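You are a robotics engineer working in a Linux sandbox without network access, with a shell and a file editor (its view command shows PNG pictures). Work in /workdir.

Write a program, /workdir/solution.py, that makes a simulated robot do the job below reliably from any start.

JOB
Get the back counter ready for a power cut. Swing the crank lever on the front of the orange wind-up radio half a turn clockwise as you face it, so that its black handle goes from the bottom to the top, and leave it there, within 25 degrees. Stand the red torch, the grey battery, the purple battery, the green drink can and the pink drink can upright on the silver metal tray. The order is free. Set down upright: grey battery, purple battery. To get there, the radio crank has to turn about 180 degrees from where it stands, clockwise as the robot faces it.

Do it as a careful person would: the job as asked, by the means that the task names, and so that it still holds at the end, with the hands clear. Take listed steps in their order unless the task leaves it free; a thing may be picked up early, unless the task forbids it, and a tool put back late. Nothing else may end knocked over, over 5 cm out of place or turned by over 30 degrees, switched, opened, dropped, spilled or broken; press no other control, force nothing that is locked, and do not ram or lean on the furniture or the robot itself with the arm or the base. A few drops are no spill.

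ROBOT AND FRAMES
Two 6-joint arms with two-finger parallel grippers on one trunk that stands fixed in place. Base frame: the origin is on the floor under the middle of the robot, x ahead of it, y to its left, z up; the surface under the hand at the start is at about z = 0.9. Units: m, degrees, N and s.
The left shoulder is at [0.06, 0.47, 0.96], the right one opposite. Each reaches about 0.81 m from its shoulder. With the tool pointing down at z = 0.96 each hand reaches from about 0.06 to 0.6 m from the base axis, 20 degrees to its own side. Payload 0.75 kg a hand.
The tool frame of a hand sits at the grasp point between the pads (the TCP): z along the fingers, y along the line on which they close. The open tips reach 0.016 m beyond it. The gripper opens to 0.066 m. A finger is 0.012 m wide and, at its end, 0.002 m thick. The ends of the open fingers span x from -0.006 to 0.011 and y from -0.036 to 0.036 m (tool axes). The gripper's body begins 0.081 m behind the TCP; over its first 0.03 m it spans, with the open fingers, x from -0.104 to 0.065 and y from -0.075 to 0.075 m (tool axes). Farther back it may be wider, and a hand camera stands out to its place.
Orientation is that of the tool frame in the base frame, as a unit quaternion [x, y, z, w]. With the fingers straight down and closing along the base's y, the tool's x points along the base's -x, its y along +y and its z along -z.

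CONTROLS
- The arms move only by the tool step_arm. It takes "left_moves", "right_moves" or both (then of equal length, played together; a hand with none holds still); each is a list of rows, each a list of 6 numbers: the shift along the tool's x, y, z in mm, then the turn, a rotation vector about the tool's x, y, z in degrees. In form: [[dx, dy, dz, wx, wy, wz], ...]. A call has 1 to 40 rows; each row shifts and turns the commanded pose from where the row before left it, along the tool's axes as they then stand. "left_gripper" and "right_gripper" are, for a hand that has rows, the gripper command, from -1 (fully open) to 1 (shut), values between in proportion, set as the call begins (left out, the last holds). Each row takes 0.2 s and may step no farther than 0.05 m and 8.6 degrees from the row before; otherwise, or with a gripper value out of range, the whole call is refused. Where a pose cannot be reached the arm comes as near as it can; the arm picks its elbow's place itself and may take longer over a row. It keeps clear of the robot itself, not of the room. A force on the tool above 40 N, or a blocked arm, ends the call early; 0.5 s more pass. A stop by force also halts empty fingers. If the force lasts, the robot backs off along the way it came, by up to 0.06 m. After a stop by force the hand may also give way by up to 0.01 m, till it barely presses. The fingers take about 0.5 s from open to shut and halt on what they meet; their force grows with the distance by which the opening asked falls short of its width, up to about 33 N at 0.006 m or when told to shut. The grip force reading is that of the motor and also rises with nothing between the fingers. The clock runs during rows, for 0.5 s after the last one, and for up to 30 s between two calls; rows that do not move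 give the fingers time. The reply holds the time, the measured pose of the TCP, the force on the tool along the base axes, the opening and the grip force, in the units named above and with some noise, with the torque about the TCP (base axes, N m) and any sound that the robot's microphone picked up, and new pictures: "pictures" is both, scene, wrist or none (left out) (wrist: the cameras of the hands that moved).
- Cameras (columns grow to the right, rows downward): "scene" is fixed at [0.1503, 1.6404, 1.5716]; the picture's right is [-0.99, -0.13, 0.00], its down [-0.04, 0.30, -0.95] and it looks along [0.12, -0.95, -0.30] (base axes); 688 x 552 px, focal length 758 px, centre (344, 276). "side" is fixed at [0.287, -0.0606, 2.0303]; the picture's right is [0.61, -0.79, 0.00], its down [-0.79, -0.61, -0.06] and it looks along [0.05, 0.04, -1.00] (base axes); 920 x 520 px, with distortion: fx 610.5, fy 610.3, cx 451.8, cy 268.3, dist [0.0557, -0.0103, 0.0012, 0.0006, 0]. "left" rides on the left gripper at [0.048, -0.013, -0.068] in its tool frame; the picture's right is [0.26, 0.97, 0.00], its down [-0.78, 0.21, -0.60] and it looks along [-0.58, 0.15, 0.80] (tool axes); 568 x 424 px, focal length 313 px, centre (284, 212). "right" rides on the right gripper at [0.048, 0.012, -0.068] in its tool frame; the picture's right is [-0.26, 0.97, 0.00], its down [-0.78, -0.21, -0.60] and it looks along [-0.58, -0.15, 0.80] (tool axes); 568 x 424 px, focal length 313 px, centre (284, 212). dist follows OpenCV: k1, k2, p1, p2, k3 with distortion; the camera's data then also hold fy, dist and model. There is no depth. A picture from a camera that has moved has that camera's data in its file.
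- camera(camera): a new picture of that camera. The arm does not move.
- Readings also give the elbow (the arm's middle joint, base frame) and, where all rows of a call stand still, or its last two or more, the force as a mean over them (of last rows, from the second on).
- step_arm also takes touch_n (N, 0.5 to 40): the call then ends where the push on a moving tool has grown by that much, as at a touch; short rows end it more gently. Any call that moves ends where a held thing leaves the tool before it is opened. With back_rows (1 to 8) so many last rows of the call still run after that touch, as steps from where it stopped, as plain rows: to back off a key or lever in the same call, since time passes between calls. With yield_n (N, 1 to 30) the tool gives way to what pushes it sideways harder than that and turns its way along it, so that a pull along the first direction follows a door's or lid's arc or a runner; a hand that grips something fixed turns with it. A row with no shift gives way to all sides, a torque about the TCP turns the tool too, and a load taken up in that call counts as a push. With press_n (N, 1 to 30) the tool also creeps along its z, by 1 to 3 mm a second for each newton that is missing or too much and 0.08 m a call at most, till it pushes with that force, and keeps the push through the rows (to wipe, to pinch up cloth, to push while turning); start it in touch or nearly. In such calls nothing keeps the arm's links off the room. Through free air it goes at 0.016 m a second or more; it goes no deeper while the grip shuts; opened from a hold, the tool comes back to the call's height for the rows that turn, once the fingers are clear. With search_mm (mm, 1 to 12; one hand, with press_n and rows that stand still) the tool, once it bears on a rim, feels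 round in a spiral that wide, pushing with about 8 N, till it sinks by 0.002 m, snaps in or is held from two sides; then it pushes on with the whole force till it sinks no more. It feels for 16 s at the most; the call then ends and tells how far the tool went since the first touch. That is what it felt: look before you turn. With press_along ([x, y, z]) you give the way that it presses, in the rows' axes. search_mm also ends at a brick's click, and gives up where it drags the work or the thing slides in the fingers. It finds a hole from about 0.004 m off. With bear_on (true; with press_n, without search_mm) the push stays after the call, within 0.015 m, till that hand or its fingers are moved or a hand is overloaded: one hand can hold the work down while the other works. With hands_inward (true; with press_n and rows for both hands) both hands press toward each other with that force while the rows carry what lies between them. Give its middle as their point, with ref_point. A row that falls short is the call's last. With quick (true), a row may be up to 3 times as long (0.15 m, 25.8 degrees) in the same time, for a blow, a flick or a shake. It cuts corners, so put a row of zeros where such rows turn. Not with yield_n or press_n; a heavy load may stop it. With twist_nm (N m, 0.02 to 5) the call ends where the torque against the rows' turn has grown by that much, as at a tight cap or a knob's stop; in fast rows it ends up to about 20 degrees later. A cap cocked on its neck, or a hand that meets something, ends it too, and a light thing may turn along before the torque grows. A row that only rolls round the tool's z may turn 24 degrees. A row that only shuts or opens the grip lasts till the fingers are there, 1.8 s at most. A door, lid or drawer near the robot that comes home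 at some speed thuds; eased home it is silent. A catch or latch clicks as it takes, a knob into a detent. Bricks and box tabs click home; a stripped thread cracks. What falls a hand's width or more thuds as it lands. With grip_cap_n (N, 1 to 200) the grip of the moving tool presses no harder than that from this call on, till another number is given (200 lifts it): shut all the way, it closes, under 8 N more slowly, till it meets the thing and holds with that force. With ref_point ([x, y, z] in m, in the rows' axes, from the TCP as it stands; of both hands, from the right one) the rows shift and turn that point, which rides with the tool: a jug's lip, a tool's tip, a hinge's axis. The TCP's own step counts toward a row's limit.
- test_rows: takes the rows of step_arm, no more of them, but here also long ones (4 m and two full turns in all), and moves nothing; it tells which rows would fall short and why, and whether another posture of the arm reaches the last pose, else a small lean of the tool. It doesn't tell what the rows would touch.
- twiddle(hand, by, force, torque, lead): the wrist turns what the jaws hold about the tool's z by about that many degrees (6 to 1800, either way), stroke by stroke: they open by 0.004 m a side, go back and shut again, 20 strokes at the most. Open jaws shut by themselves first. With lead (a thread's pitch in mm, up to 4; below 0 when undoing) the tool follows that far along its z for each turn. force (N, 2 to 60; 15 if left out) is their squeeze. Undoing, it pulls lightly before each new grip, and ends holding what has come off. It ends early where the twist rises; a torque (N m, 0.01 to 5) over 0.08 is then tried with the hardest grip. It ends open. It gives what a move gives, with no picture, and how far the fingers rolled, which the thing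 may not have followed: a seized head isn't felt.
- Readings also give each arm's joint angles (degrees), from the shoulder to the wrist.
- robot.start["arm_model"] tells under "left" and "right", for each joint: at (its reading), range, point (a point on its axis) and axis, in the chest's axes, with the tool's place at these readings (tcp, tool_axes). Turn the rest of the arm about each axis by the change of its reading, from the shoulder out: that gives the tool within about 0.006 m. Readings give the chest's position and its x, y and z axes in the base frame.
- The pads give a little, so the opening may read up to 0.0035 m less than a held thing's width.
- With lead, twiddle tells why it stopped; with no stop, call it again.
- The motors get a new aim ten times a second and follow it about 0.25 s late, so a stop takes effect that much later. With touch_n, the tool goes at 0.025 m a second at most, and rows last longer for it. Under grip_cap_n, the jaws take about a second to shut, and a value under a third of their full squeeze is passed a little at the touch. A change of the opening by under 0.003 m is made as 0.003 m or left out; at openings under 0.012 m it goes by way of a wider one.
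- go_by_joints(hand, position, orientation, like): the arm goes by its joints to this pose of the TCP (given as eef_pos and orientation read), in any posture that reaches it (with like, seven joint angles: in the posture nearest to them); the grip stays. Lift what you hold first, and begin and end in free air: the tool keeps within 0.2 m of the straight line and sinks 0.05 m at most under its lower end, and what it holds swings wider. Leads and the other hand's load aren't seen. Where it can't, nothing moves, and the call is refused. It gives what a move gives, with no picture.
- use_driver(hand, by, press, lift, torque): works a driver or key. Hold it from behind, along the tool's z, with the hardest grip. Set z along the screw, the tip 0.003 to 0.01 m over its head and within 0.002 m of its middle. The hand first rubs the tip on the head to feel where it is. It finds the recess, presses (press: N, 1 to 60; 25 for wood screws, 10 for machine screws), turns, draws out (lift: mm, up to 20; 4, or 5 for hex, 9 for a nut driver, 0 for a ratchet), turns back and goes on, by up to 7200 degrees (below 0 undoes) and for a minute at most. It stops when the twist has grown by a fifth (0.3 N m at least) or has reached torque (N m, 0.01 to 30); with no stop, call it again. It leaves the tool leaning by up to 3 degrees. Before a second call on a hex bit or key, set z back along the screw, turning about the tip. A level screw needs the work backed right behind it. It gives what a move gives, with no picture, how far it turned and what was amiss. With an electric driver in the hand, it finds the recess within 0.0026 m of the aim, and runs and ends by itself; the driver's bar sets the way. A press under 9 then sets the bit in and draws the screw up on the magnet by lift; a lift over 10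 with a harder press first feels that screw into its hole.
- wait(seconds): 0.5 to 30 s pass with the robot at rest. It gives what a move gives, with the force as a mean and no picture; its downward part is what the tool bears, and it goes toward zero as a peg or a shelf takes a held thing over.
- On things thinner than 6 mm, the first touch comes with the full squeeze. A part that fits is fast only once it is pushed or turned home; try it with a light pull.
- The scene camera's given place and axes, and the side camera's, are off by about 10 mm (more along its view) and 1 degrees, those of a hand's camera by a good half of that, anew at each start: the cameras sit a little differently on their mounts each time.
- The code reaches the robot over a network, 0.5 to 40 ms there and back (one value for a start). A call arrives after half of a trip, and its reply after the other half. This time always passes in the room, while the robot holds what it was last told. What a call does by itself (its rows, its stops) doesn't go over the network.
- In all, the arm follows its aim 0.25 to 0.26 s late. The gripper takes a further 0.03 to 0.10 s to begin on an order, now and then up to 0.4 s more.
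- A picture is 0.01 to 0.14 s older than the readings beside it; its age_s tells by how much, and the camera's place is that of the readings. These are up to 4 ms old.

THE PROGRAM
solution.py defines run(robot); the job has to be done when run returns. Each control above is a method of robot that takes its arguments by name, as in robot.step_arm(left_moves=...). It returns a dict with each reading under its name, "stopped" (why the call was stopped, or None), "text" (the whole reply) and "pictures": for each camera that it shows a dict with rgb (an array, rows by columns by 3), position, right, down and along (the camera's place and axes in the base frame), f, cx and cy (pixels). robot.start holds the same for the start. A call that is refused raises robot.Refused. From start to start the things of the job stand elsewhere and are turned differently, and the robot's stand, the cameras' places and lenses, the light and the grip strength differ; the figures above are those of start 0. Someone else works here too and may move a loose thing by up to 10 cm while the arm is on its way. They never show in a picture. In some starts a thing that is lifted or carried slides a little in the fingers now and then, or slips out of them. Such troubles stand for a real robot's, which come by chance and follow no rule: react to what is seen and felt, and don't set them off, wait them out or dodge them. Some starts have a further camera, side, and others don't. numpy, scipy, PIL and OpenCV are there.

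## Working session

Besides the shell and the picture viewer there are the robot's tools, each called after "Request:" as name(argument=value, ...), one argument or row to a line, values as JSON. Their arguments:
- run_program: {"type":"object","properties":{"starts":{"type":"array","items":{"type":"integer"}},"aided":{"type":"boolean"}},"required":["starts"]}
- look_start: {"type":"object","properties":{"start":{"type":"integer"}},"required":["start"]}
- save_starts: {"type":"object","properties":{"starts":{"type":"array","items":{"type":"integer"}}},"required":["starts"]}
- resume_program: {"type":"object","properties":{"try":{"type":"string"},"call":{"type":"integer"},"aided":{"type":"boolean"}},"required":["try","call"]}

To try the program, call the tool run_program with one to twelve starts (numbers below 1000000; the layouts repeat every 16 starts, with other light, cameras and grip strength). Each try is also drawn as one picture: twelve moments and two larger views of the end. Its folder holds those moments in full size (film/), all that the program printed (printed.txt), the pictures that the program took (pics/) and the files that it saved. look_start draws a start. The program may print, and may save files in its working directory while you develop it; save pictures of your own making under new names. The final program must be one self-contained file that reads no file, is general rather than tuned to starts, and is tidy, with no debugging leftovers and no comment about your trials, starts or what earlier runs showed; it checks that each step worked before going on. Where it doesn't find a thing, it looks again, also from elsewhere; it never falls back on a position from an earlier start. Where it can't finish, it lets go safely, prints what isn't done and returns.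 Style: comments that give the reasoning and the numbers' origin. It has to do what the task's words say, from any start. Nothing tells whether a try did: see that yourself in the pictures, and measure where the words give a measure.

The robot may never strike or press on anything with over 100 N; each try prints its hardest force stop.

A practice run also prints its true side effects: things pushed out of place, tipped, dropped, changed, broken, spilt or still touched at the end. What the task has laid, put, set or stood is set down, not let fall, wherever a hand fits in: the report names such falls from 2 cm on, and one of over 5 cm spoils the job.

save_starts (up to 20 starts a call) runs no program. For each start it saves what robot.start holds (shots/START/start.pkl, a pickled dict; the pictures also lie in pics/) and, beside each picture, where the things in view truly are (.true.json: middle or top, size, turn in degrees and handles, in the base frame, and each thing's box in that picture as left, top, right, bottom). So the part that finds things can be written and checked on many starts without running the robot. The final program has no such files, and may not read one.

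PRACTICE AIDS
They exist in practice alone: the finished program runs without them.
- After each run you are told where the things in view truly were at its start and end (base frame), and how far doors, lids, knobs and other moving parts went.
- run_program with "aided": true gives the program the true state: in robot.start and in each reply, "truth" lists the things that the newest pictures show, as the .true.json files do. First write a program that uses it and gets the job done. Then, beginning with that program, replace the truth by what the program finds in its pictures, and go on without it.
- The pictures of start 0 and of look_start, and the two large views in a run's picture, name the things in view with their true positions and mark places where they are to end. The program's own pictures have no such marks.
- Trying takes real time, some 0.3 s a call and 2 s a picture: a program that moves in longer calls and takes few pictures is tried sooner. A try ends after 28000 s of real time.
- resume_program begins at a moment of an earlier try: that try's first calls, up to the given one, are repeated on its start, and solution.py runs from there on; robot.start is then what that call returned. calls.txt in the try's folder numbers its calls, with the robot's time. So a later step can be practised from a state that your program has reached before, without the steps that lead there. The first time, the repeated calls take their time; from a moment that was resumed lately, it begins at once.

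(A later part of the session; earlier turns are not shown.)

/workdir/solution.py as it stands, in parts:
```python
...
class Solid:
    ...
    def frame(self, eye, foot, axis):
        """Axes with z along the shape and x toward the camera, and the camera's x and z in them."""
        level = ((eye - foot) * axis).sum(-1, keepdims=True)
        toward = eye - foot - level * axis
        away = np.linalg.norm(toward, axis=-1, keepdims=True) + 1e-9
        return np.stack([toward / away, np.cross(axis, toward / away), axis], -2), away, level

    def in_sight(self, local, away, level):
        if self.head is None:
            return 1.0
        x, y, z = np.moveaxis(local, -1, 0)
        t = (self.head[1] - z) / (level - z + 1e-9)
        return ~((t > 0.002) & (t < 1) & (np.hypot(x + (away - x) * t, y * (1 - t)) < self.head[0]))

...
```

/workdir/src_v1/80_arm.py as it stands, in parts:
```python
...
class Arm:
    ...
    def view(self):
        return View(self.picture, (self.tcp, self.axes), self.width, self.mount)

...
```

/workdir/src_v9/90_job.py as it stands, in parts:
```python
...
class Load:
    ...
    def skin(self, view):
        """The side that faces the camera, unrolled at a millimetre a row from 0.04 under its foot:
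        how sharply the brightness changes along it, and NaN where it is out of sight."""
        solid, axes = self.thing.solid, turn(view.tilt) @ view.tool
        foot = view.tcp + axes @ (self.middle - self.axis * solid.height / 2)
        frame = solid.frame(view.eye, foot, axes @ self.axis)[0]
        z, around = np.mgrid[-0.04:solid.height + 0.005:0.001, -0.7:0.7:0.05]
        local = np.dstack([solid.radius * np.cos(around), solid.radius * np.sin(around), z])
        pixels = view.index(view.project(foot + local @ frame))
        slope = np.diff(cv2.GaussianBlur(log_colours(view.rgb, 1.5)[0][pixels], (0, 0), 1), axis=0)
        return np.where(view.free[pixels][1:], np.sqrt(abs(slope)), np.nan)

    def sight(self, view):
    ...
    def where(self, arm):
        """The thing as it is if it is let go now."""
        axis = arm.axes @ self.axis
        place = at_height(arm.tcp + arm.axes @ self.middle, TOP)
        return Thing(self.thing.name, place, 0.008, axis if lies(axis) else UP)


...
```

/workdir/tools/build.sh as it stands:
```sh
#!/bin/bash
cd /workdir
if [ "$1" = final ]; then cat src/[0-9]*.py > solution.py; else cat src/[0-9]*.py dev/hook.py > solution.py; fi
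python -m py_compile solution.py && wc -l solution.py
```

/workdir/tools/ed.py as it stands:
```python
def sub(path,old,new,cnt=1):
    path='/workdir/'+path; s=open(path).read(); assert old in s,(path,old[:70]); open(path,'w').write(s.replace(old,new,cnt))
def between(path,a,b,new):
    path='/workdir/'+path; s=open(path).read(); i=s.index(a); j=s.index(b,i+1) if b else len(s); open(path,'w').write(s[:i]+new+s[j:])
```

View /workdir/view/b.png

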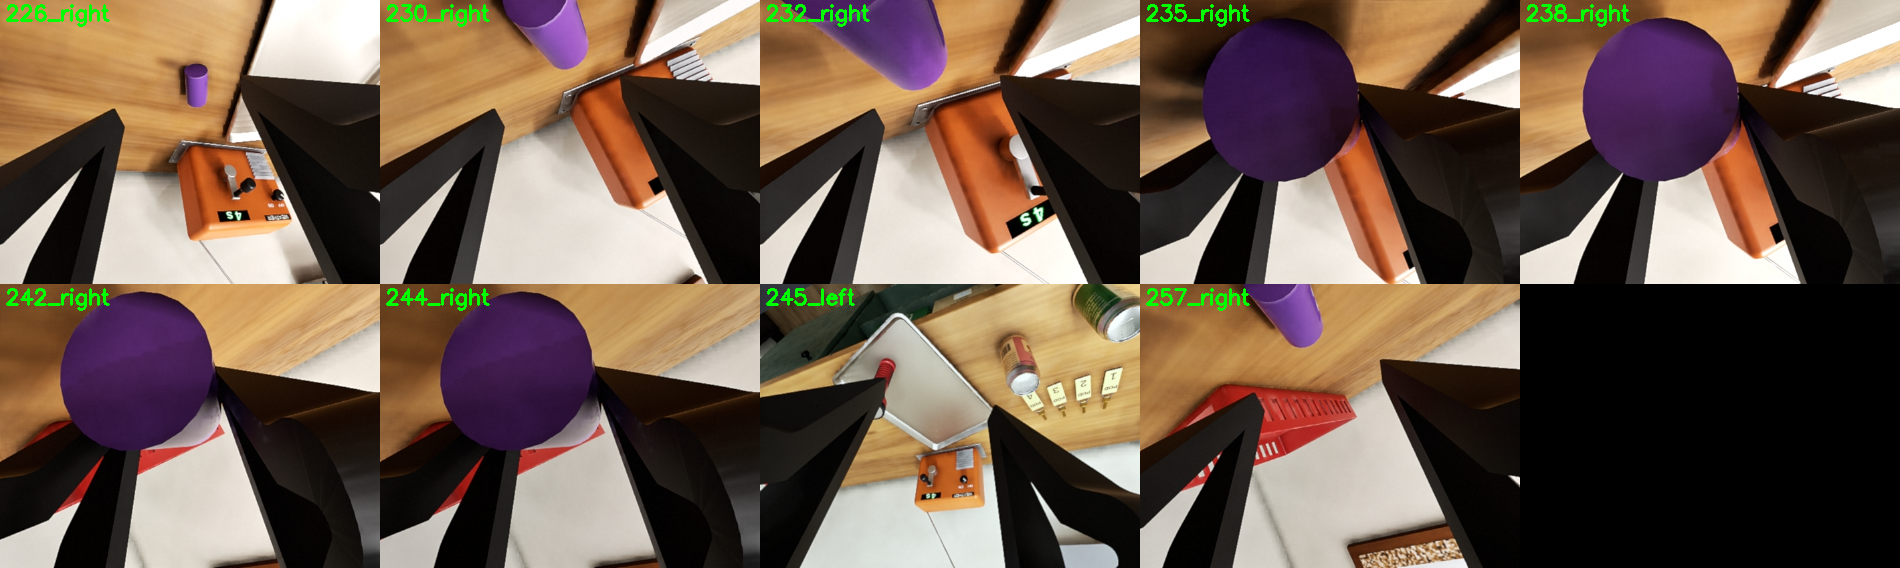

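View /workdir/view/a.png

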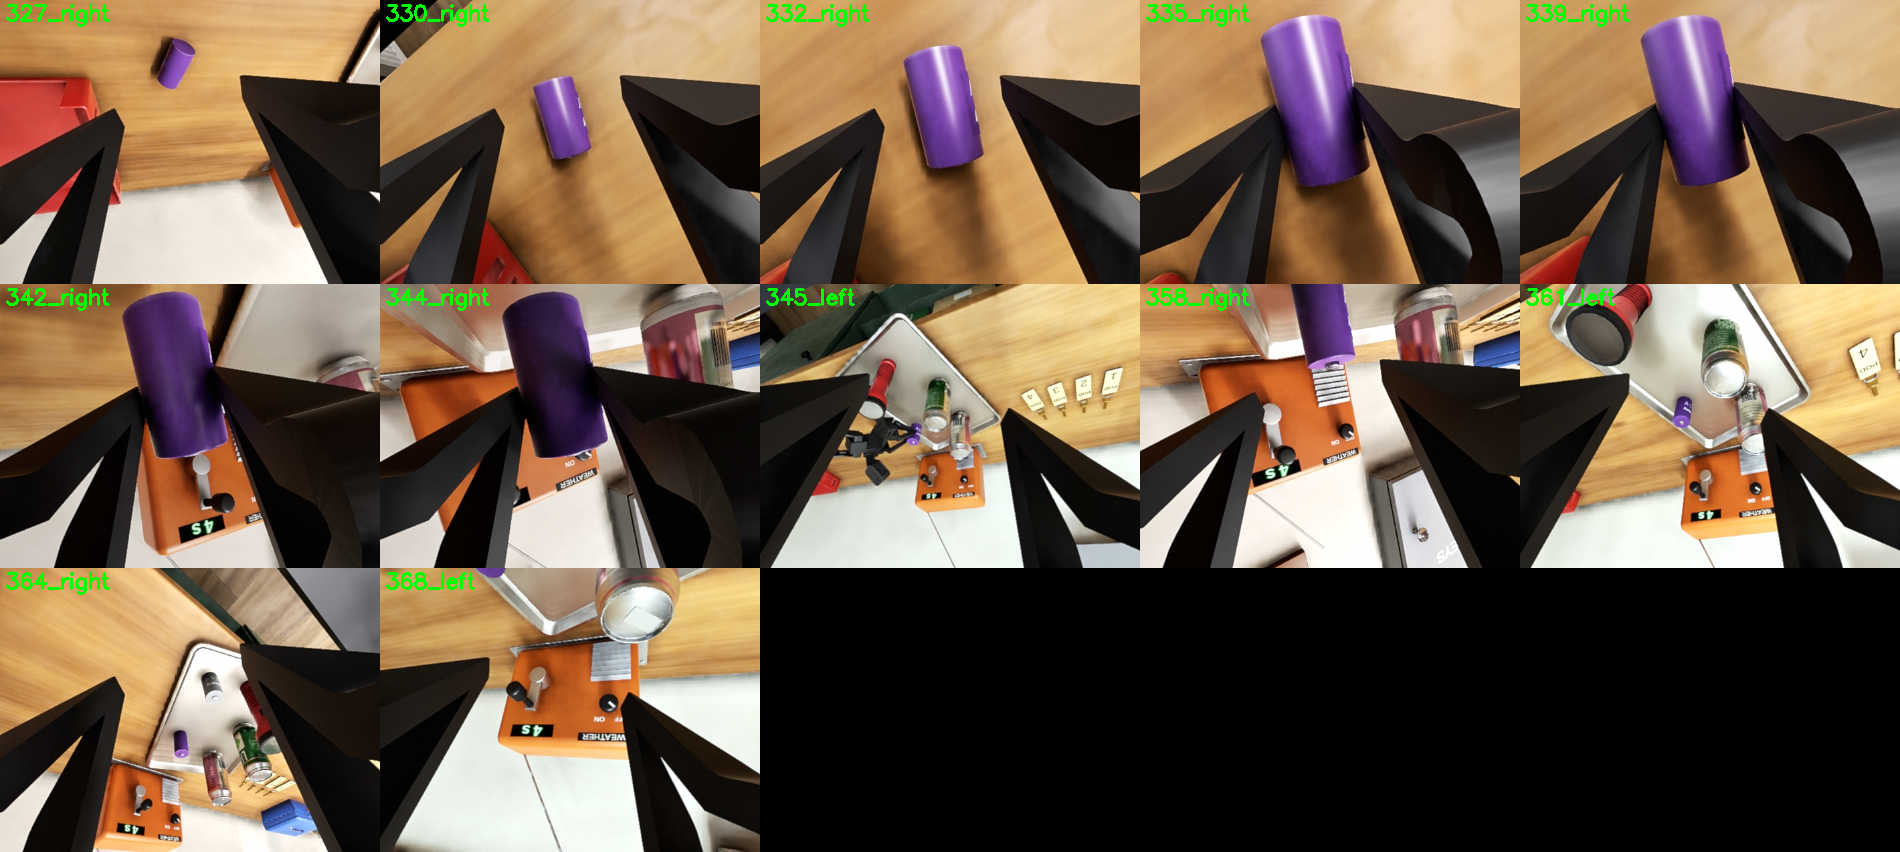

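```bash
cd /workdir && PYTHONPATH=tools python - <<'E'
from ed import *
sub('src/90_job.py','''        frame = solid.frame(view.eye, foot, axes @ self.axis)[0]
''','''        frame, away, _ = solid.frame(view.eye, foot, axes @ self.axis)
''')
sub('src/90_job.py','''        return np.where(view.free[pixels][1:], np.sqrt(abs(slope)), np.nan)
''','''        in_sight = view.free[pixels] & (away * np.cos(around) > solid.radius)
        return np.where(in_sight[1:], np.sqrt(abs(slope)), np.nan)
''')
E
tools/build.sh final; rm -rf src_v9; cp -r src src_v9; python -m pyflakes solution.py 2>&1 | head; python - <<'E'
import numpy as np
print((np.ones((2,2),np.uint8)&(np.array([.07])*np.cos(np.zeros((2,2)))>.03)))
E
```

```text
1939 solution.py
python3.13: No module named pyflakes
[[1 1]
 [1 1]]
```

Request:
run_program(
  starts=[144,145,146,147,148,149,150,151,152,153,154,155],
)

```text
start 144: the program ran to its end; ended at 530 s after 249 calls; force stops 0; side effects: none; picture: runs/034_start144/film.png
truly, at the start (base frame, m): radio crank middle [0.657, 0.09, 0.961], turned to 0.0 degrees (shut 0.0, open 360.0); torch battery middle [0.308, -0.386, 0.93], turned -103.0 degrees; baking tray middle [0.475, 0.037, 0.909], turned 82.0 degrees; torch middle [0.38, -0.243, 0.975], turned 52.0 degrees; torch battery middle [0.503, -0.314, 0.93], turned 45.0 degrees; drink can middle [0.364, 0.408, 0.967], turned 133.0 degrees; drink can middle [0.368, 0.303, 0.967], turned -91.0 degrees; pod key middle [0.565, 0.309, 0.904], turned -72.0 degrees; wind-up radio power switch middle [0.67, 0.2, 1.035], turned to 0.0 degrees (shut 0.0, open 90.0); pod key middle [0.565, 0.366, 0.904], turned -78.0 degrees
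truly, at the end (base frame, m): radio crank middle [0.657, 0.089, 1.009], turned to 181.9 degrees (shut 0.0, open 360.0); torch battery middle [0.391, -0.079, 0.934], turned -85.0 degrees; baking tray middle [0.475, 0.037, 0.909], turned 82.0 degrees; torch middle [0.434, 0.006, 0.979], turned 69.0 degrees; torch battery middle [0.491, -0.095, 0.934], turned 111.0 degrees; drink can middle [0.415, 0.138, 0.971], turned 102.0 degrees; drink can middle [0.514, 0.097, 0.971], turned -159.0 degrees
truly, parts that move: radio crank turns from 0 (shut) to 360 (open) degrees: 0 at the start, 0 to 181.9 on the way, 181.9 at the end; wind-up radio power switch turns from 0 (shut) to 90 (open) degrees: 0 at the start, 0 to 0 on the way, 0 at the end
Done: the crank is at the top and the things are on the tray.

start 145: the program ran to its end; ended at 868 s after 399 calls; force stops 1, the hardest at 40 N; side effects: none; picture: runs/034_start145/film.png
truly, at the start (base frame, m): radio crank middle [0.707, -0.16, 0.961], turned to 0.0 degrees (shut 0.0, open 360.0); torch battery middle [0.499, -0.315, 0.93], turned 85.0 degrees; baking tray middle [0.462, -0.105, 0.909], turned 3.0 degrees; torch middle [0.362, -0.361, 0.975], turned 51.0 degrees; torch battery middle [0.56, -0.293, 0.93], turned -6.0 degrees; drink can middle [0.393, 0.206, 0.967], turned -157.0 degrees; drink can middle [0.559, 0.103, 0.967], turned -95.0 degrees; pod key middle [0.615, 0.237, 0.904], turned -72.0 degrees; pod key middle [0.616, 0.293, 0.904], turned -78.0 degrees
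truly, at the end (base frame, m): radio crank middle [0.707, -0.161, 1.009], turned to 181.6 degrees (shut 0.0, open 360.0); torch battery middle [0.387, -0.185, 0.934], turned 82.0 degrees; baking tray middle [0.462, -0.105, 0.909], turned 3.0 degrees; torch middle [0.44, -0.111, 0.979], turned 75.0 degrees; torch battery middle [0.601, -0.102, 0.934], turned -40.0 degrees; drink can middle [0.342, -0.086, 0.971], turned 163.0 degrees; drink can middle [0.521, -0.03, 0.971], turned -90.0 degrees
truly, parts that move: radio crank turns from 0 (shut) to 360 (open) degrees: 0 at the start, 0 to 181.6 on the way, 181.6 at the end; wind-up radio power switch turns from 0 (shut) to 90 (open) degrees: 0 at the start, 0 to 0 on the way, 0 at the end; pod key cabinet door turns from 0 (shut) to 105 (open) degrees: 0 at the start, 0 to 0 on the way, 0 at the end
Setback (grey battery): the grey battery doesn't show where it was
Setback (purple battery): stopped in row 7 (right hand): the held thing left the tool; the commanded pose is now the measured one
Setback (purple battery): the purple battery isn't in the fingers
The green can has slid 5 mm in the fingers.
Setback (purple battery): stopped in row 13 (right hand): the held thing left the tool; the commanded pose is now the measured one
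The purple battery has slid 20 mm in the fingers.
Done: the crank is at the top and the things are on the tray.

start 146: the program ran to its end; ended at 637 s after 289 calls; force stops 0; side effects: none; picture: runs/034_start146/film.png
truly, at the start (base frame, m): radio crank middle [0.708, -0.16, 0.961], turned to 0.0 degrees (shut 0.0, open 360.0); torch battery middle [0.519, -0.614, 0.93], turned -22.0 degrees; baking tray middle [0.408, -0.135, 0.909], turned -87.0 degrees; torch middle [0.41, -0.465, 0.975], turned -179.0 degrees; torch battery middle [0.596, -0.366, 0.93], turned -98.0 degrees; drink can middle [0.389, 0.263, 0.967], turned 38.0 degrees; drink can middle [0.363, 0.148, 0.967], turned 133.0 degrees; pod key middle [0.586, 0.3, 0.904], turned -90.0 degrees; pod key middle [0.586, 0.243, 0.904], turned -84.0 degrees; petty cash box lid middle [0.723, 0.62, 0.976], turned to -0.0 degrees (shut 0.0, open 105.0); pod key middle [0.585, 0.187, 0.904], turned -78.0 degrees; petty cash box middle [0.725, 0.62, 0.926], turned -90.0 degrees; pod key middle [0.585, 0.13, 0.904], turned -72.0 degrees
truly, at the end (base frame, m): radio crank middle [0.708, -0.161, 1.009], turned to 183.6 degrees (shut 0.0, open 360.0); torch battery middle [0.376, -0.231, 0.934], turned 96.0 degrees; baking tray middle [0.408, -0.135, 0.909], turned -87.0 degrees; torch middle [0.471, -0.203, 0.979], turned -146.0 degrees; torch battery middle [0.409, -0.139, 0.934], turned -49.0 degrees; drink can middle [0.365, -0.043, 0.971], turned 40.0 degrees; drink can middle [0.472, -0.045, 0.971], turned 70.0 degrees
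truly, parts that move: radio crank turns from 0 (shut) to 360 (open) degrees: 0 at the start, 0 to 183.6 on the way, 183.6 at the end; petty cash box lid turns from 0 (shut) to 105 (open) degrees: -0 at the start, -0 to -0 on the way, -0 at the end; wind-up radio power switch turns from 0 (shut) to 90 (open) degrees: 0 at the start, 0 to 0 on the way, 0 at the end
Setback (red torch): the red torch had to be put back
Done: the crank is at the top and the things are on the tray.

start 147: the program ran to its end; ended at 583 s after 266 calls; force stops 0; side effects: none; picture: runs/034_start147/film.png
truly, at the start (base frame, m): radio crank middle [0.657, 0.09, 0.961], turned to 0.0 degrees (shut 0.0, open 360.0); torch battery middle [0.412, -0.322, 0.93], turned 139.0 degrees; baking tray middle [0.458, 0.031, 0.909], turned 15.0 degrees; torch middle [0.35, -0.215, 0.975], turned -152.0 degrees; torch battery middle [0.571, -0.219, 0.93], turned -39.0 degrees; drink can middle [0.386, 0.47, 0.967], turned -135.0 degrees; drink can middle [0.451, 0.289, 0.967], turned 16.0 degrees; pod key middle [0.533, 0.38, 0.904], turned -72.0 degrees; wind-up radio power switch middle [0.67, 0.2, 1.035], turned to 0.0 degrees (shut 0.0, open 90.0); pod key middle [0.533, 0.437, 0.904], turned -78.0 degrees; pod key middle [0.534, 0.493, 0.904], turned -84.0 degrees
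truly, at the end (base frame, m): radio crank middle [0.657, 0.09, 1.009], turned to 181.3 degrees (shut 0.0, open 360.0); torch battery middle [0.409, -0.051, 0.934], turned -131.0 degrees; baking tray middle [0.458, 0.031, 0.909], turned 15.0 degrees; torch middle [0.535, -0.017, 0.979], turned -165.0 degrees; torch battery middle [0.454, 0.032, 0.934], turned -28.0 degrees; drink can middle [0.351, 0.039, 0.971], turned 169.0 degrees; drink can middle [0.533, 0.087, 0.971], turned -12.0 degrees
truly, parts that move: radio crank turns from 0 (shut) to 360 (open) degrees: 0 at the start, -0.1 to 181.3 on the way, 181.3 at the end; wind-up radio power switch turns from 0 (shut) to 90 (open) degrees: 0 at the start, 0 to 0 on the way, 0 at the end
Setback (purple battery): the purple battery doesn't show where it was
Done: the crank is at the top and the things are on the tray.

start 148: the program ran to its end; ended at 522 s after 241 calls; force stops 0; side effects: none; picture: runs/034_start148/film.png
truly, at the start (base frame, m): radio crank middle [0.657, 0.14, 0.961], turned to 0.0 degrees (shut 0.0, open 360.0); torch battery middle [0.341, -0.252, 0.93], turned -22.0 degrees; baking tray middle [0.479, 0.142, 0.909], turned 102.0 degrees; torch middle [0.402, -0.143, 0.975], turned 105.0 degrees; torch battery middle [0.511, -0.242, 0.93], turned -160.0 degrees; drink can middle [0.344, 0.523, 0.967], turned -59.0 degrees; drink can middle [0.433, 0.468, 0.967], turned -3.0 degrees; wind-up radio power switch middle [0.67, 0.25, 1.035], turned to 0.0 degrees (shut 0.0, open 90.0); pod key middle [0.599, 0.43, 0.904], turned -72.0 degrees; pod key middle [0.6, 0.486, 0.904], turned -78.0 degrees
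truly, at the end (base frame, m): radio crank middle [0.657, 0.139, 1.009], turned to 183.5 degrees (shut 0.0, open 360.0); torch battery middle [0.415, 0.103, 0.934], turned 30.0 degrees; baking tray middle [0.479, 0.142, 0.909], turned 102.0 degrees; torch middle [0.526, 0.061, 0.979], turned 79.0 degrees; torch battery middle [0.436, 0.01, 0.934], turned -118.0 degrees; drink can middle [0.416, 0.235, 0.971], turned -103.0 degrees; drink can middle [0.503, 0.157, 0.971], turned -53.0 degrees
truly, parts that move: radio crank turns from 0 (shut) to 360 (open) degrees: 0 at the start, -0.4 to 183.6 on the way, 183.5 at the end; wind-up radio power switch turns from 0 (shut) to 90 (open) degrees: 0 at the start, 0 to 0 on the way, 0 at the end
Done: the crank is at the top and the things are on the tray.

start 149: the program ran to its end; ended at 520 s after 252 calls; force stops 0; side effects: none; picture: runs/034_start149/film.png
truly, at the start (base frame, m): radio crank middle [0.657, -0.11, 0.961], turned to 0.0 degrees (shut 0.0, open 360.0); torch battery middle [0.504, -0.434, 0.93], turned 68.0 degrees; baking tray middle [0.443, -0.106, 0.909], turned -68.0 degrees; torch middle [0.416, -0.398, 0.975], turned -16.0 degrees; torch battery middle [0.688, -0.394, 0.93], turned -2.0 degrees; drink can middle [0.445, 0.176, 0.967], turned -4.0 degrees; drink can middle [0.482, 0.272, 0.967], turned -169.0 degrees; wind-up radio power switch middle [0.67, 0.0, 1.035], turned to 0.0 degrees (shut 0.0, open 90.0); pod key middle [0.674, 0.18, 0.904], turned -72.0 degrees
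truly, at the end (base frame, m): radio crank middle [0.657, -0.111, 1.009], turned to 183.1 degrees (shut 0.0, open 360.0); torch battery middle [0.405, -0.219, 0.934], turned 69.0 degrees; baking tray middle [0.443, -0.106, 0.909], turned -68.0 degrees; torch middle [0.464, -0.102, 0.979], turned 15.0 degrees; torch battery middle [0.496, -0.192, 0.934], turned 53.0 degrees; drink can middle [0.363, -0.068, 0.971], turned -76.0 degrees; drink can middle [0.436, 0.029, 0.971], turned 165.0 degrees
truly, parts that move: radio crank turns from 0 (shut) to 360 (open) degrees: 0 at the start, 0 to 183.1 on the way, 183.1 at the end; wind-up radio power switch turns from 0 (shut) to 90 (open) degrees: 0 at the start, 0 to 0 on the way, 0 at the end; petty cash box lid turns from 0 (shut) to 105 (open) degrees: -0 at the start, -0 to -0 on the way, -0 at the end; pod key cabinet door turns from 0 (shut) to 105 (open) degrees: 0 at the start, 0 to 0 on the way, 0 at the end
Done: the crank is at the top and the things are on the tray.

start 150: the program ran to its end; ended at 526 s after 242 calls; force stops 0; side effects: none; picture: runs/034_start150/film.png
truly, at the start (base frame, m): radio crank middle [0.657, 0.09, 0.961], turned to 0.0 degrees (shut 0.0, open 360.0); torch battery middle [0.436, -0.276, 0.93], turned 2.0 degrees; baking tray middle [0.387, 0.072, 0.909], turned -77.0 degrees; torch middle [0.285, -0.231, 0.975], turned 58.0 degrees; torch battery middle [0.562, -0.21, 0.93], turned -134.0 degrees; drink can middle [0.324, 0.351, 0.967], turned -179.0 degrees; drink can middle [0.375, 0.442, 0.967], turned 24.0 degrees; pod key middle [0.535, 0.38, 0.904], turned -72.0 degrees; wind-up radio power switch middle [0.67, 0.2, 1.035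], turned to 0.0 degrees (shut 0.0, open 90.0); pod key middle [0.535, 0.437, 0.904], turned -78.0 degrees; pod key middle [0.536, 0.493, 0.904], turned -84.0 degrees
truly, at the end (base frame, m): radio crank middle [0.657, 0.089, 1.009], turned to 183.7 degrees (shut 0.0, open 360.0); torch battery middle [0.327, 0.05, 0.934], turned -3.0 degrees; baking tray middle [0.387, 0.072, 0.909], turned -77.0 degrees; torch middle [0.387, -0.033, 0.979], turned 64.0 degrees; torch battery middle [0.492, -0.032, 0.934], turned -112.0 degrees; drink can middle [0.424, 0.081, 0.971], turned 123.0 degrees; drink can middle [0.337, 0.151, 0.971], turned -21.0 degrees
truly, parts that move: radio crank turns from 0 (shut) to 360 (open) degrees: 0 at the start, 0 to 183.7 on the way, 183.7 at the end; wind-up radio power switch turns from 0 (shut) to 90 (open) degrees: 0 at the start, 0 to 0 on the way, 0 at the end
The green can has slid 4 mm in the fingers.
Done: the crank is at the top and the things are on the tray.

start 151: the program ran to its end; ended at 859 s after 410 calls; force stops 1, the hardest at 51 N; side effects: torch red tipped; picture: runs/034_start151/film.png
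truly, at the start (base frame, m): radio crank middle [0.707, 0.14, 0.961], turned to 0.0 degrees (shut 0.0, open 360.0); torch battery middle [0.442, -0.279, 0.93], turned 131.0 degrees; baking tray middle [0.554, 0.101, 0.909], turned 91.0 degrees; torch middle [0.354, -0.107, 0.975], turned -111.0 degrees; torch battery middle [0.554, -0.133, 0.93], turned -88.0 degrees; drink can middle [0.572, 0.522, 0.967], turned -87.0 degrees; drink can middle [0.551, 0.427, 0.967], turned -86.0 degrees; wind-up radio power switch middle [0.72, 0.25, 1.035], turned to 0.0 degrees (shut 0.0, open 90.0)
truly, at the end (base frame, m): radio crank middle [0.707, 0.14, 1.009], turned to 180.6 degrees (shut 0.0, open 360.0); torch battery middle [0.489, 0.005, 0.934], turned 167.0 degrees; baking tray middle [0.555, 0.101, 0.909], turned 91.0 degrees; torch middle [0.436, -0.348, 0.923], turned 82.0 degrees; torch battery middle [0.583, -0.03, 0.934], turned -132.0 degrees; drink can middle [0.484, 0.193, 0.971], turned -127.0 degrees; drink can middle [0.577, 0.158, 0.971], turned -143.0 degrees
truly, parts that move: radio crank turns from 0 (shut) to 360 (open) degrees: 0 at the start, -0.2 to 180.6 on the way, 180.6 at the end; wind-up radio power switch turns from 0 (shut) to 90 (open) degrees: 0 at the start, 0 to 0 on the way, 0 at the end; pod key cabinet door turns from 0 (shut) to 105 (open) degrees: 0 at the start, 0 to 0 on the way, 0 at the end; petty cash box lid turns from 0 (shut) to 105 (open) degrees: -0 at the start, -0 to -0 on the way, -0 at the end; sweets cupboard door turns from 0 (shut) to 92 (open) degrees: 0 at the start, 0 to 0 on the way, 0 at the end
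The purple battery has slid 4 mm in the fingers.
Setback (red torch): stopped in row 6 (left hand): the held thing left the tool; the commanded pose is now the measured one
Not done: red torch

start 152: the program ran to its end; ended at 641 s after 287 calls; force stops 0; side effects: none; picture: runs/034_start152/film.png
truly, at the start (base frame, m): radio crank middle [0.707, 0.14, 0.961], turned to 0.0 degrees (shut 0.0, open 360.0); torch battery middle [0.504, -0.3, 0.93], turned 107.0 degrees; baking tray middle [0.484, -0.008, 0.909], turned -5.0 degrees; torch middle [0.334, -0.369, 0.975], turned 44.0 degrees; torch battery middle [0.467, -0.229, 0.93], turned -177.0 degrees; drink can middle [0.331, 0.406, 0.967], turned 176.0 degrees; drink can middle [0.42, 0.23, 0.967], turned 32.0 degrees; pod key middle [0.615, 0.324, 0.904], turned -72.0 degrees
truly, at the end (base frame, m): radio crank middle [0.707, 0.139, 1.009], turned to 183.6 degrees (shut 0.0, open 360.0); torch battery middle [0.598, -0.066, 0.934], turned 153.0 degrees; baking tray middle [0.484, -0.008, 0.909], turned -5.0 degrees; torch middle [0.475, -0.062, 0.979], turned 70.0 degrees; torch battery middle [0.376, -0.064, 0.934], turned -103.0 degrees; drink can middle [0.379, 0.037, 0.971], turned 135.0 degrees; drink can middle [0.499, 0.033, 0.971], turned 8.0 degrees
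truly, parts that move: radio crank turns from 0 (shut) to 360 (open) degrees: 0 at the start, 0 to 183.6 on the way, 183.6 at the end; wind-up radio power switch turns from 0 (shut) to 90 (open) degrees: 0 at the start, 0 to 0 on the way, 0 at the end
Setback (pink can): the pink can had to be put back
The purple battery has slid 7 mm in the fingers.
The red torch has slid 4 mm in the fingers.
Done: the crank is at the top and the things are on the tray.

start 153: the program ran to its end; ended at 531 s after 247 calls; force stops 0; side effects: none; picture: runs/034_start153/film.png
truly, at the start (base frame, m): radio crank middle [0.657, 0.04, 0.961], turned to 0.0 degrees (shut 0.0, open 360.0); torch battery middle [0.464, -0.27, 0.93], turned -125.0 degrees; baking tray middle [0.453, -0.009, 0.909], turned 162.0 degrees; torch middle [0.442, -0.361, 0.975], turned 6.0 degrees; torch battery middle [0.54, -0.308, 0.93], turned 175.0 degrees; drink can middle [0.35, 0.389, 0.967], turned 136.0 degrees; drink can middle [0.479, 0.392, 0.967], turned 96.0 degrees; wind-up radio power switch middle [0.67, 0.15, 1.035], turned to 0.0 degrees (shut 0.0, open 90.0); pod key middle [0.612, 0.33, 0.904], turned -72.0 degrees
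truly, at the end (base frame, m): radio crank middle [0.657, 0.039, 1.009], turned to 182.6 degrees (shut 0.0, open 360.0); torch battery middle [0.54, -0.028, 0.934], turned -63.0 degrees; baking tray middle [0.453, -0.009, 0.909], turned 162.0 degrees; torch middle [0.354, -0.012, 0.979], turned 48.0 degrees; torch battery middle [0.461, -0.076, 0.934], turned -129.0 degrees; drink can middle [0.456, 0.034, 0.971], turned 58.0 degrees; drink can middle [0.376, 0.094, 0.971], turned 41.0 degrees
truly, parts that move: radio crank turns from 0 (shut) to 360 (open) degrees: 0 at the start, 0 to 182.6 on the way, 182.6 at the end; wind-up radio power switch turns from 0 (shut) to 90 (open) degrees: 0 at the start, 0 to 0 on the way, 0 at the end; pod key cabinet door turns from 0 (shut) to 105 (open) degrees: 0 at the start, 0 to 0 on the way, 0 at the end
Done: the crank is at the top and the things are on the tray.

start 154: the program ran to its end; ended at 674 s after 281 calls; force stops 0; side effects: none; picture: runs/034_start154/film.png
truly, at the start (base frame, m): radio crank middle [0.657, 0.09, 0.961], turned to 0.0 degrees (shut 0.0, open 360.0); torch battery middle [0.333, -0.348, 0.93], turned 74.0 degrees; baking tray middle [0.506, -0.01, 0.909], turned -107.0 degrees; torch middle [0.409, -0.344, 0.975], turned 66.0 degrees; torch battery middle [0.479, -0.378, 0.93], turned -158.0 degrees; drink can middle [0.314, 0.366, 0.967], turned -167.0 degrees; drink can middle [0.452, 0.281, 0.967], turned -90.0 degrees; pod key middle [0.566, 0.454, 0.904], turned -90.0 degrees; petty cash box lid middle [0.673, 0.87, 0.976], turned to -0.0 degrees (shut 0.0, open 105.0); petty cash box middle [0.675, 0.87, 0.926], turned -90.0 degrees; pod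 key middle [0.566, 0.397, 0.904], turned -84.0 degrees
truly, at the end (base frame, m): radio crank middle [0.657, 0.088, 1.008], turned to 186.0 degrees (shut 0.0, open 360.0); torch battery middle [0.403, -0.1, 0.934], turned 96.0 degrees; baking tray middle [0.506, -0.01, 0.909], turned -107.0 degrees; torch middle [0.461, -0.025, 0.979], turned 93.0 degrees; torch battery middle [0.479, -0.378, 0.93], turned -158.0 degrees; drink can middle [0.456, 0.107, 0.971], turned -173.0 degrees; drink can middle [0.562, 0.108, 0.971], turned -100.0 degrees
truly, parts that move: radio crank turns from 0 (shut) to 360 (open) degrees: 0 at the start, 0 to 186 on the way, 186 at the end; petty cash box lid turns from 0 (shut) to 105 (open) degrees: -0 at the start, -0 to -0 on the way, -0 at the end; wind-up radio power switch turns from 0 (shut) to 90 (open) degrees: 0 at the start, 0 to 0 on the way, 0 at the end
Setback (purple battery): there is no safe way to take the purple battery
Setback (purple battery): there is no safe way to take the purple battery
Setback (purple battery): there is no safe way to take the purple battery
Setback (purple battery): there is no safe way to take the purple battery
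Setback (purple battery): there is no safe way to take the purple battery
Setback (purple battery): there is no safe way to take the purple battery
Not done: purple battery

start 155: the program ran to its end; ended at 541 s after 247 calls; force stops 0; side effects: none; picture: runs/034_start155/film.png
truly, at the start (base frame, m): radio crank middle [0.707, -0.06, 0.961], turned to 0.0 degrees (shut 0.0, open 360.0); torch battery middle [0.504, -0.425, 0.93], turned -14.0 degrees; baking tray middle [0.481, -0.014, 0.909], turned 8.0 degrees; torch middle [0.474, -0.337, 0.975], turned -178.0 degrees; torch battery middle [0.547, -0.265, 0.93], turned -126.0 degrees; drink can middle [0.361, 0.348, 0.967], turned 121.0 degrees; drink can middle [0.393, 0.243, 0.967], turned 161.0 degrees; pod key middle [0.615, 0.265, 0.904], turned -72.0 degrees; wind-up radio power switch middle [0.72, 0.05, 1.035], turned to 0.0 degrees (shut 0.0, open 90.0)
truly, at the end (base frame, m): radio crank middle [0.707, -0.059, 1.009], turned to 176.4 degrees (shut 0.0, open 360.0); torch battery middle [0.461, -0.075, 0.934], turned 68.0 degrees; baking tray middle [0.48, -0.014, 0.909], turned 8.0 degrees; torch middle [0.358, -0.025, 0.979], turned -141.0 degrees; torch battery middle [0.552, -0.064, 0.934], turned -65.0 degrees; drink can middle [0.573, 0.042, 0.971], turned 117.0 degrees; drink can middle [0.447, 0.024, 0.971], turned 160.0 degrees
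truly, parts that move: radio crank turns from 0 (shut) to 360 (open) degrees: 0 at the start, -1 to 176.4 on the way, 176.4 at the end; wind-up radio power switch turns from 0 (shut) to 90 (open) degrees: 0 at the start, 0 to 0 on the way, 0 at the end; pod key cabinet door turns from 0 (shut) to 105 (open) degrees: 0 at the start, 0 to 0 on the way, 0 at the end
Done: the crank is at the top and the things are on the tray.
```

```bash
cd /workdir && ls && ls runs | tail -30 && wc -l src/* && ls dev tools
```

```text
__pycache__
dev
exp
pics
runs
shots
solution.py
src
src_v1
src_v2
src_v3
src_v4
src_v5
src_v6
src_v7
src_v8
src_v9
start0
tools
view
031_start121
031_start122
031_start123
032_start124
032_start125
032_start126
032_start127
032_start129
032_start130
032_start133
032_start135
032_start138
032_start139
032_start141
032_start143
033_start126
033_start129
033_start141
034_start144
034_start145
034_start146
034_start147
034_start148
034_start149
034_start150
034_start151
034_start152
034_start153
034_start154
034_start155
    13 src/00_head.py
   107 src/10_geom.py
   178 src/20_view.py
   267 src/30_solids.py
   156 src/40_fixtures.py
   151 src/50_reach.py
   160 src/60_scene.py
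   262 src/70_plan.py
   167 src/80_arm.py
   478 src/90_job.py
  1939 total
dev:
a.txt
b.txt
base.py
chk.py
colours.pkl
data.py
det0.pkl
det1.pkl
e1.py
e10.py
e2.py
e3.py
e4.py
e9.npy
e9.py
f1.py
f2.py
fits.pkl
g1.py
g2.py
g3.py
g4.py
g5.py
h1.py
h2.py
h3.py
hook.py
hv.py
hv_a.pkl
hv_b.pkl
hvs.py
jl.pkl
js.py
js2.py
js3.py
js4.py
js5.py
js6.py
js7.py
k1.py
k2.py
k3.py
l1.py
layouts.pkl
lib.py
mem.py
mem0.py
mem2.py
mounts.pkl
mounts3.pkl
p0.py
p1.py
p2.py
p3.py
p4.py
p5.py
p6.py
ph.py
ph_a.pkl
ph_b.pkl
phv.py
pics.py
q1.py
q2.py
q3.py
q4.py
r2.py
r3.py
r4.py
r5.py
r6.py
radio.pkl
route.py
sightA.pkl
sightB.pkl
slides.py
survey.pkl
t1.py
t10.py
t11.py
t2.py
t3.py
t4.py
t5.py
t6.py
t7.py
t8.py
t9.py
t_ik.py
v1.py
v10.py
v2.py
v3.py
v4.py
v5.py
v6.py
v7.py
v8.py
v9.py
vis0.py
viz.py
w1.py

tools:
build.sh
cr.sh
cr2.py
drops.py
ed.py
exp.sh
mont.py
pm.py
show.py
truth.py
truthlog.py
watch.sh
```

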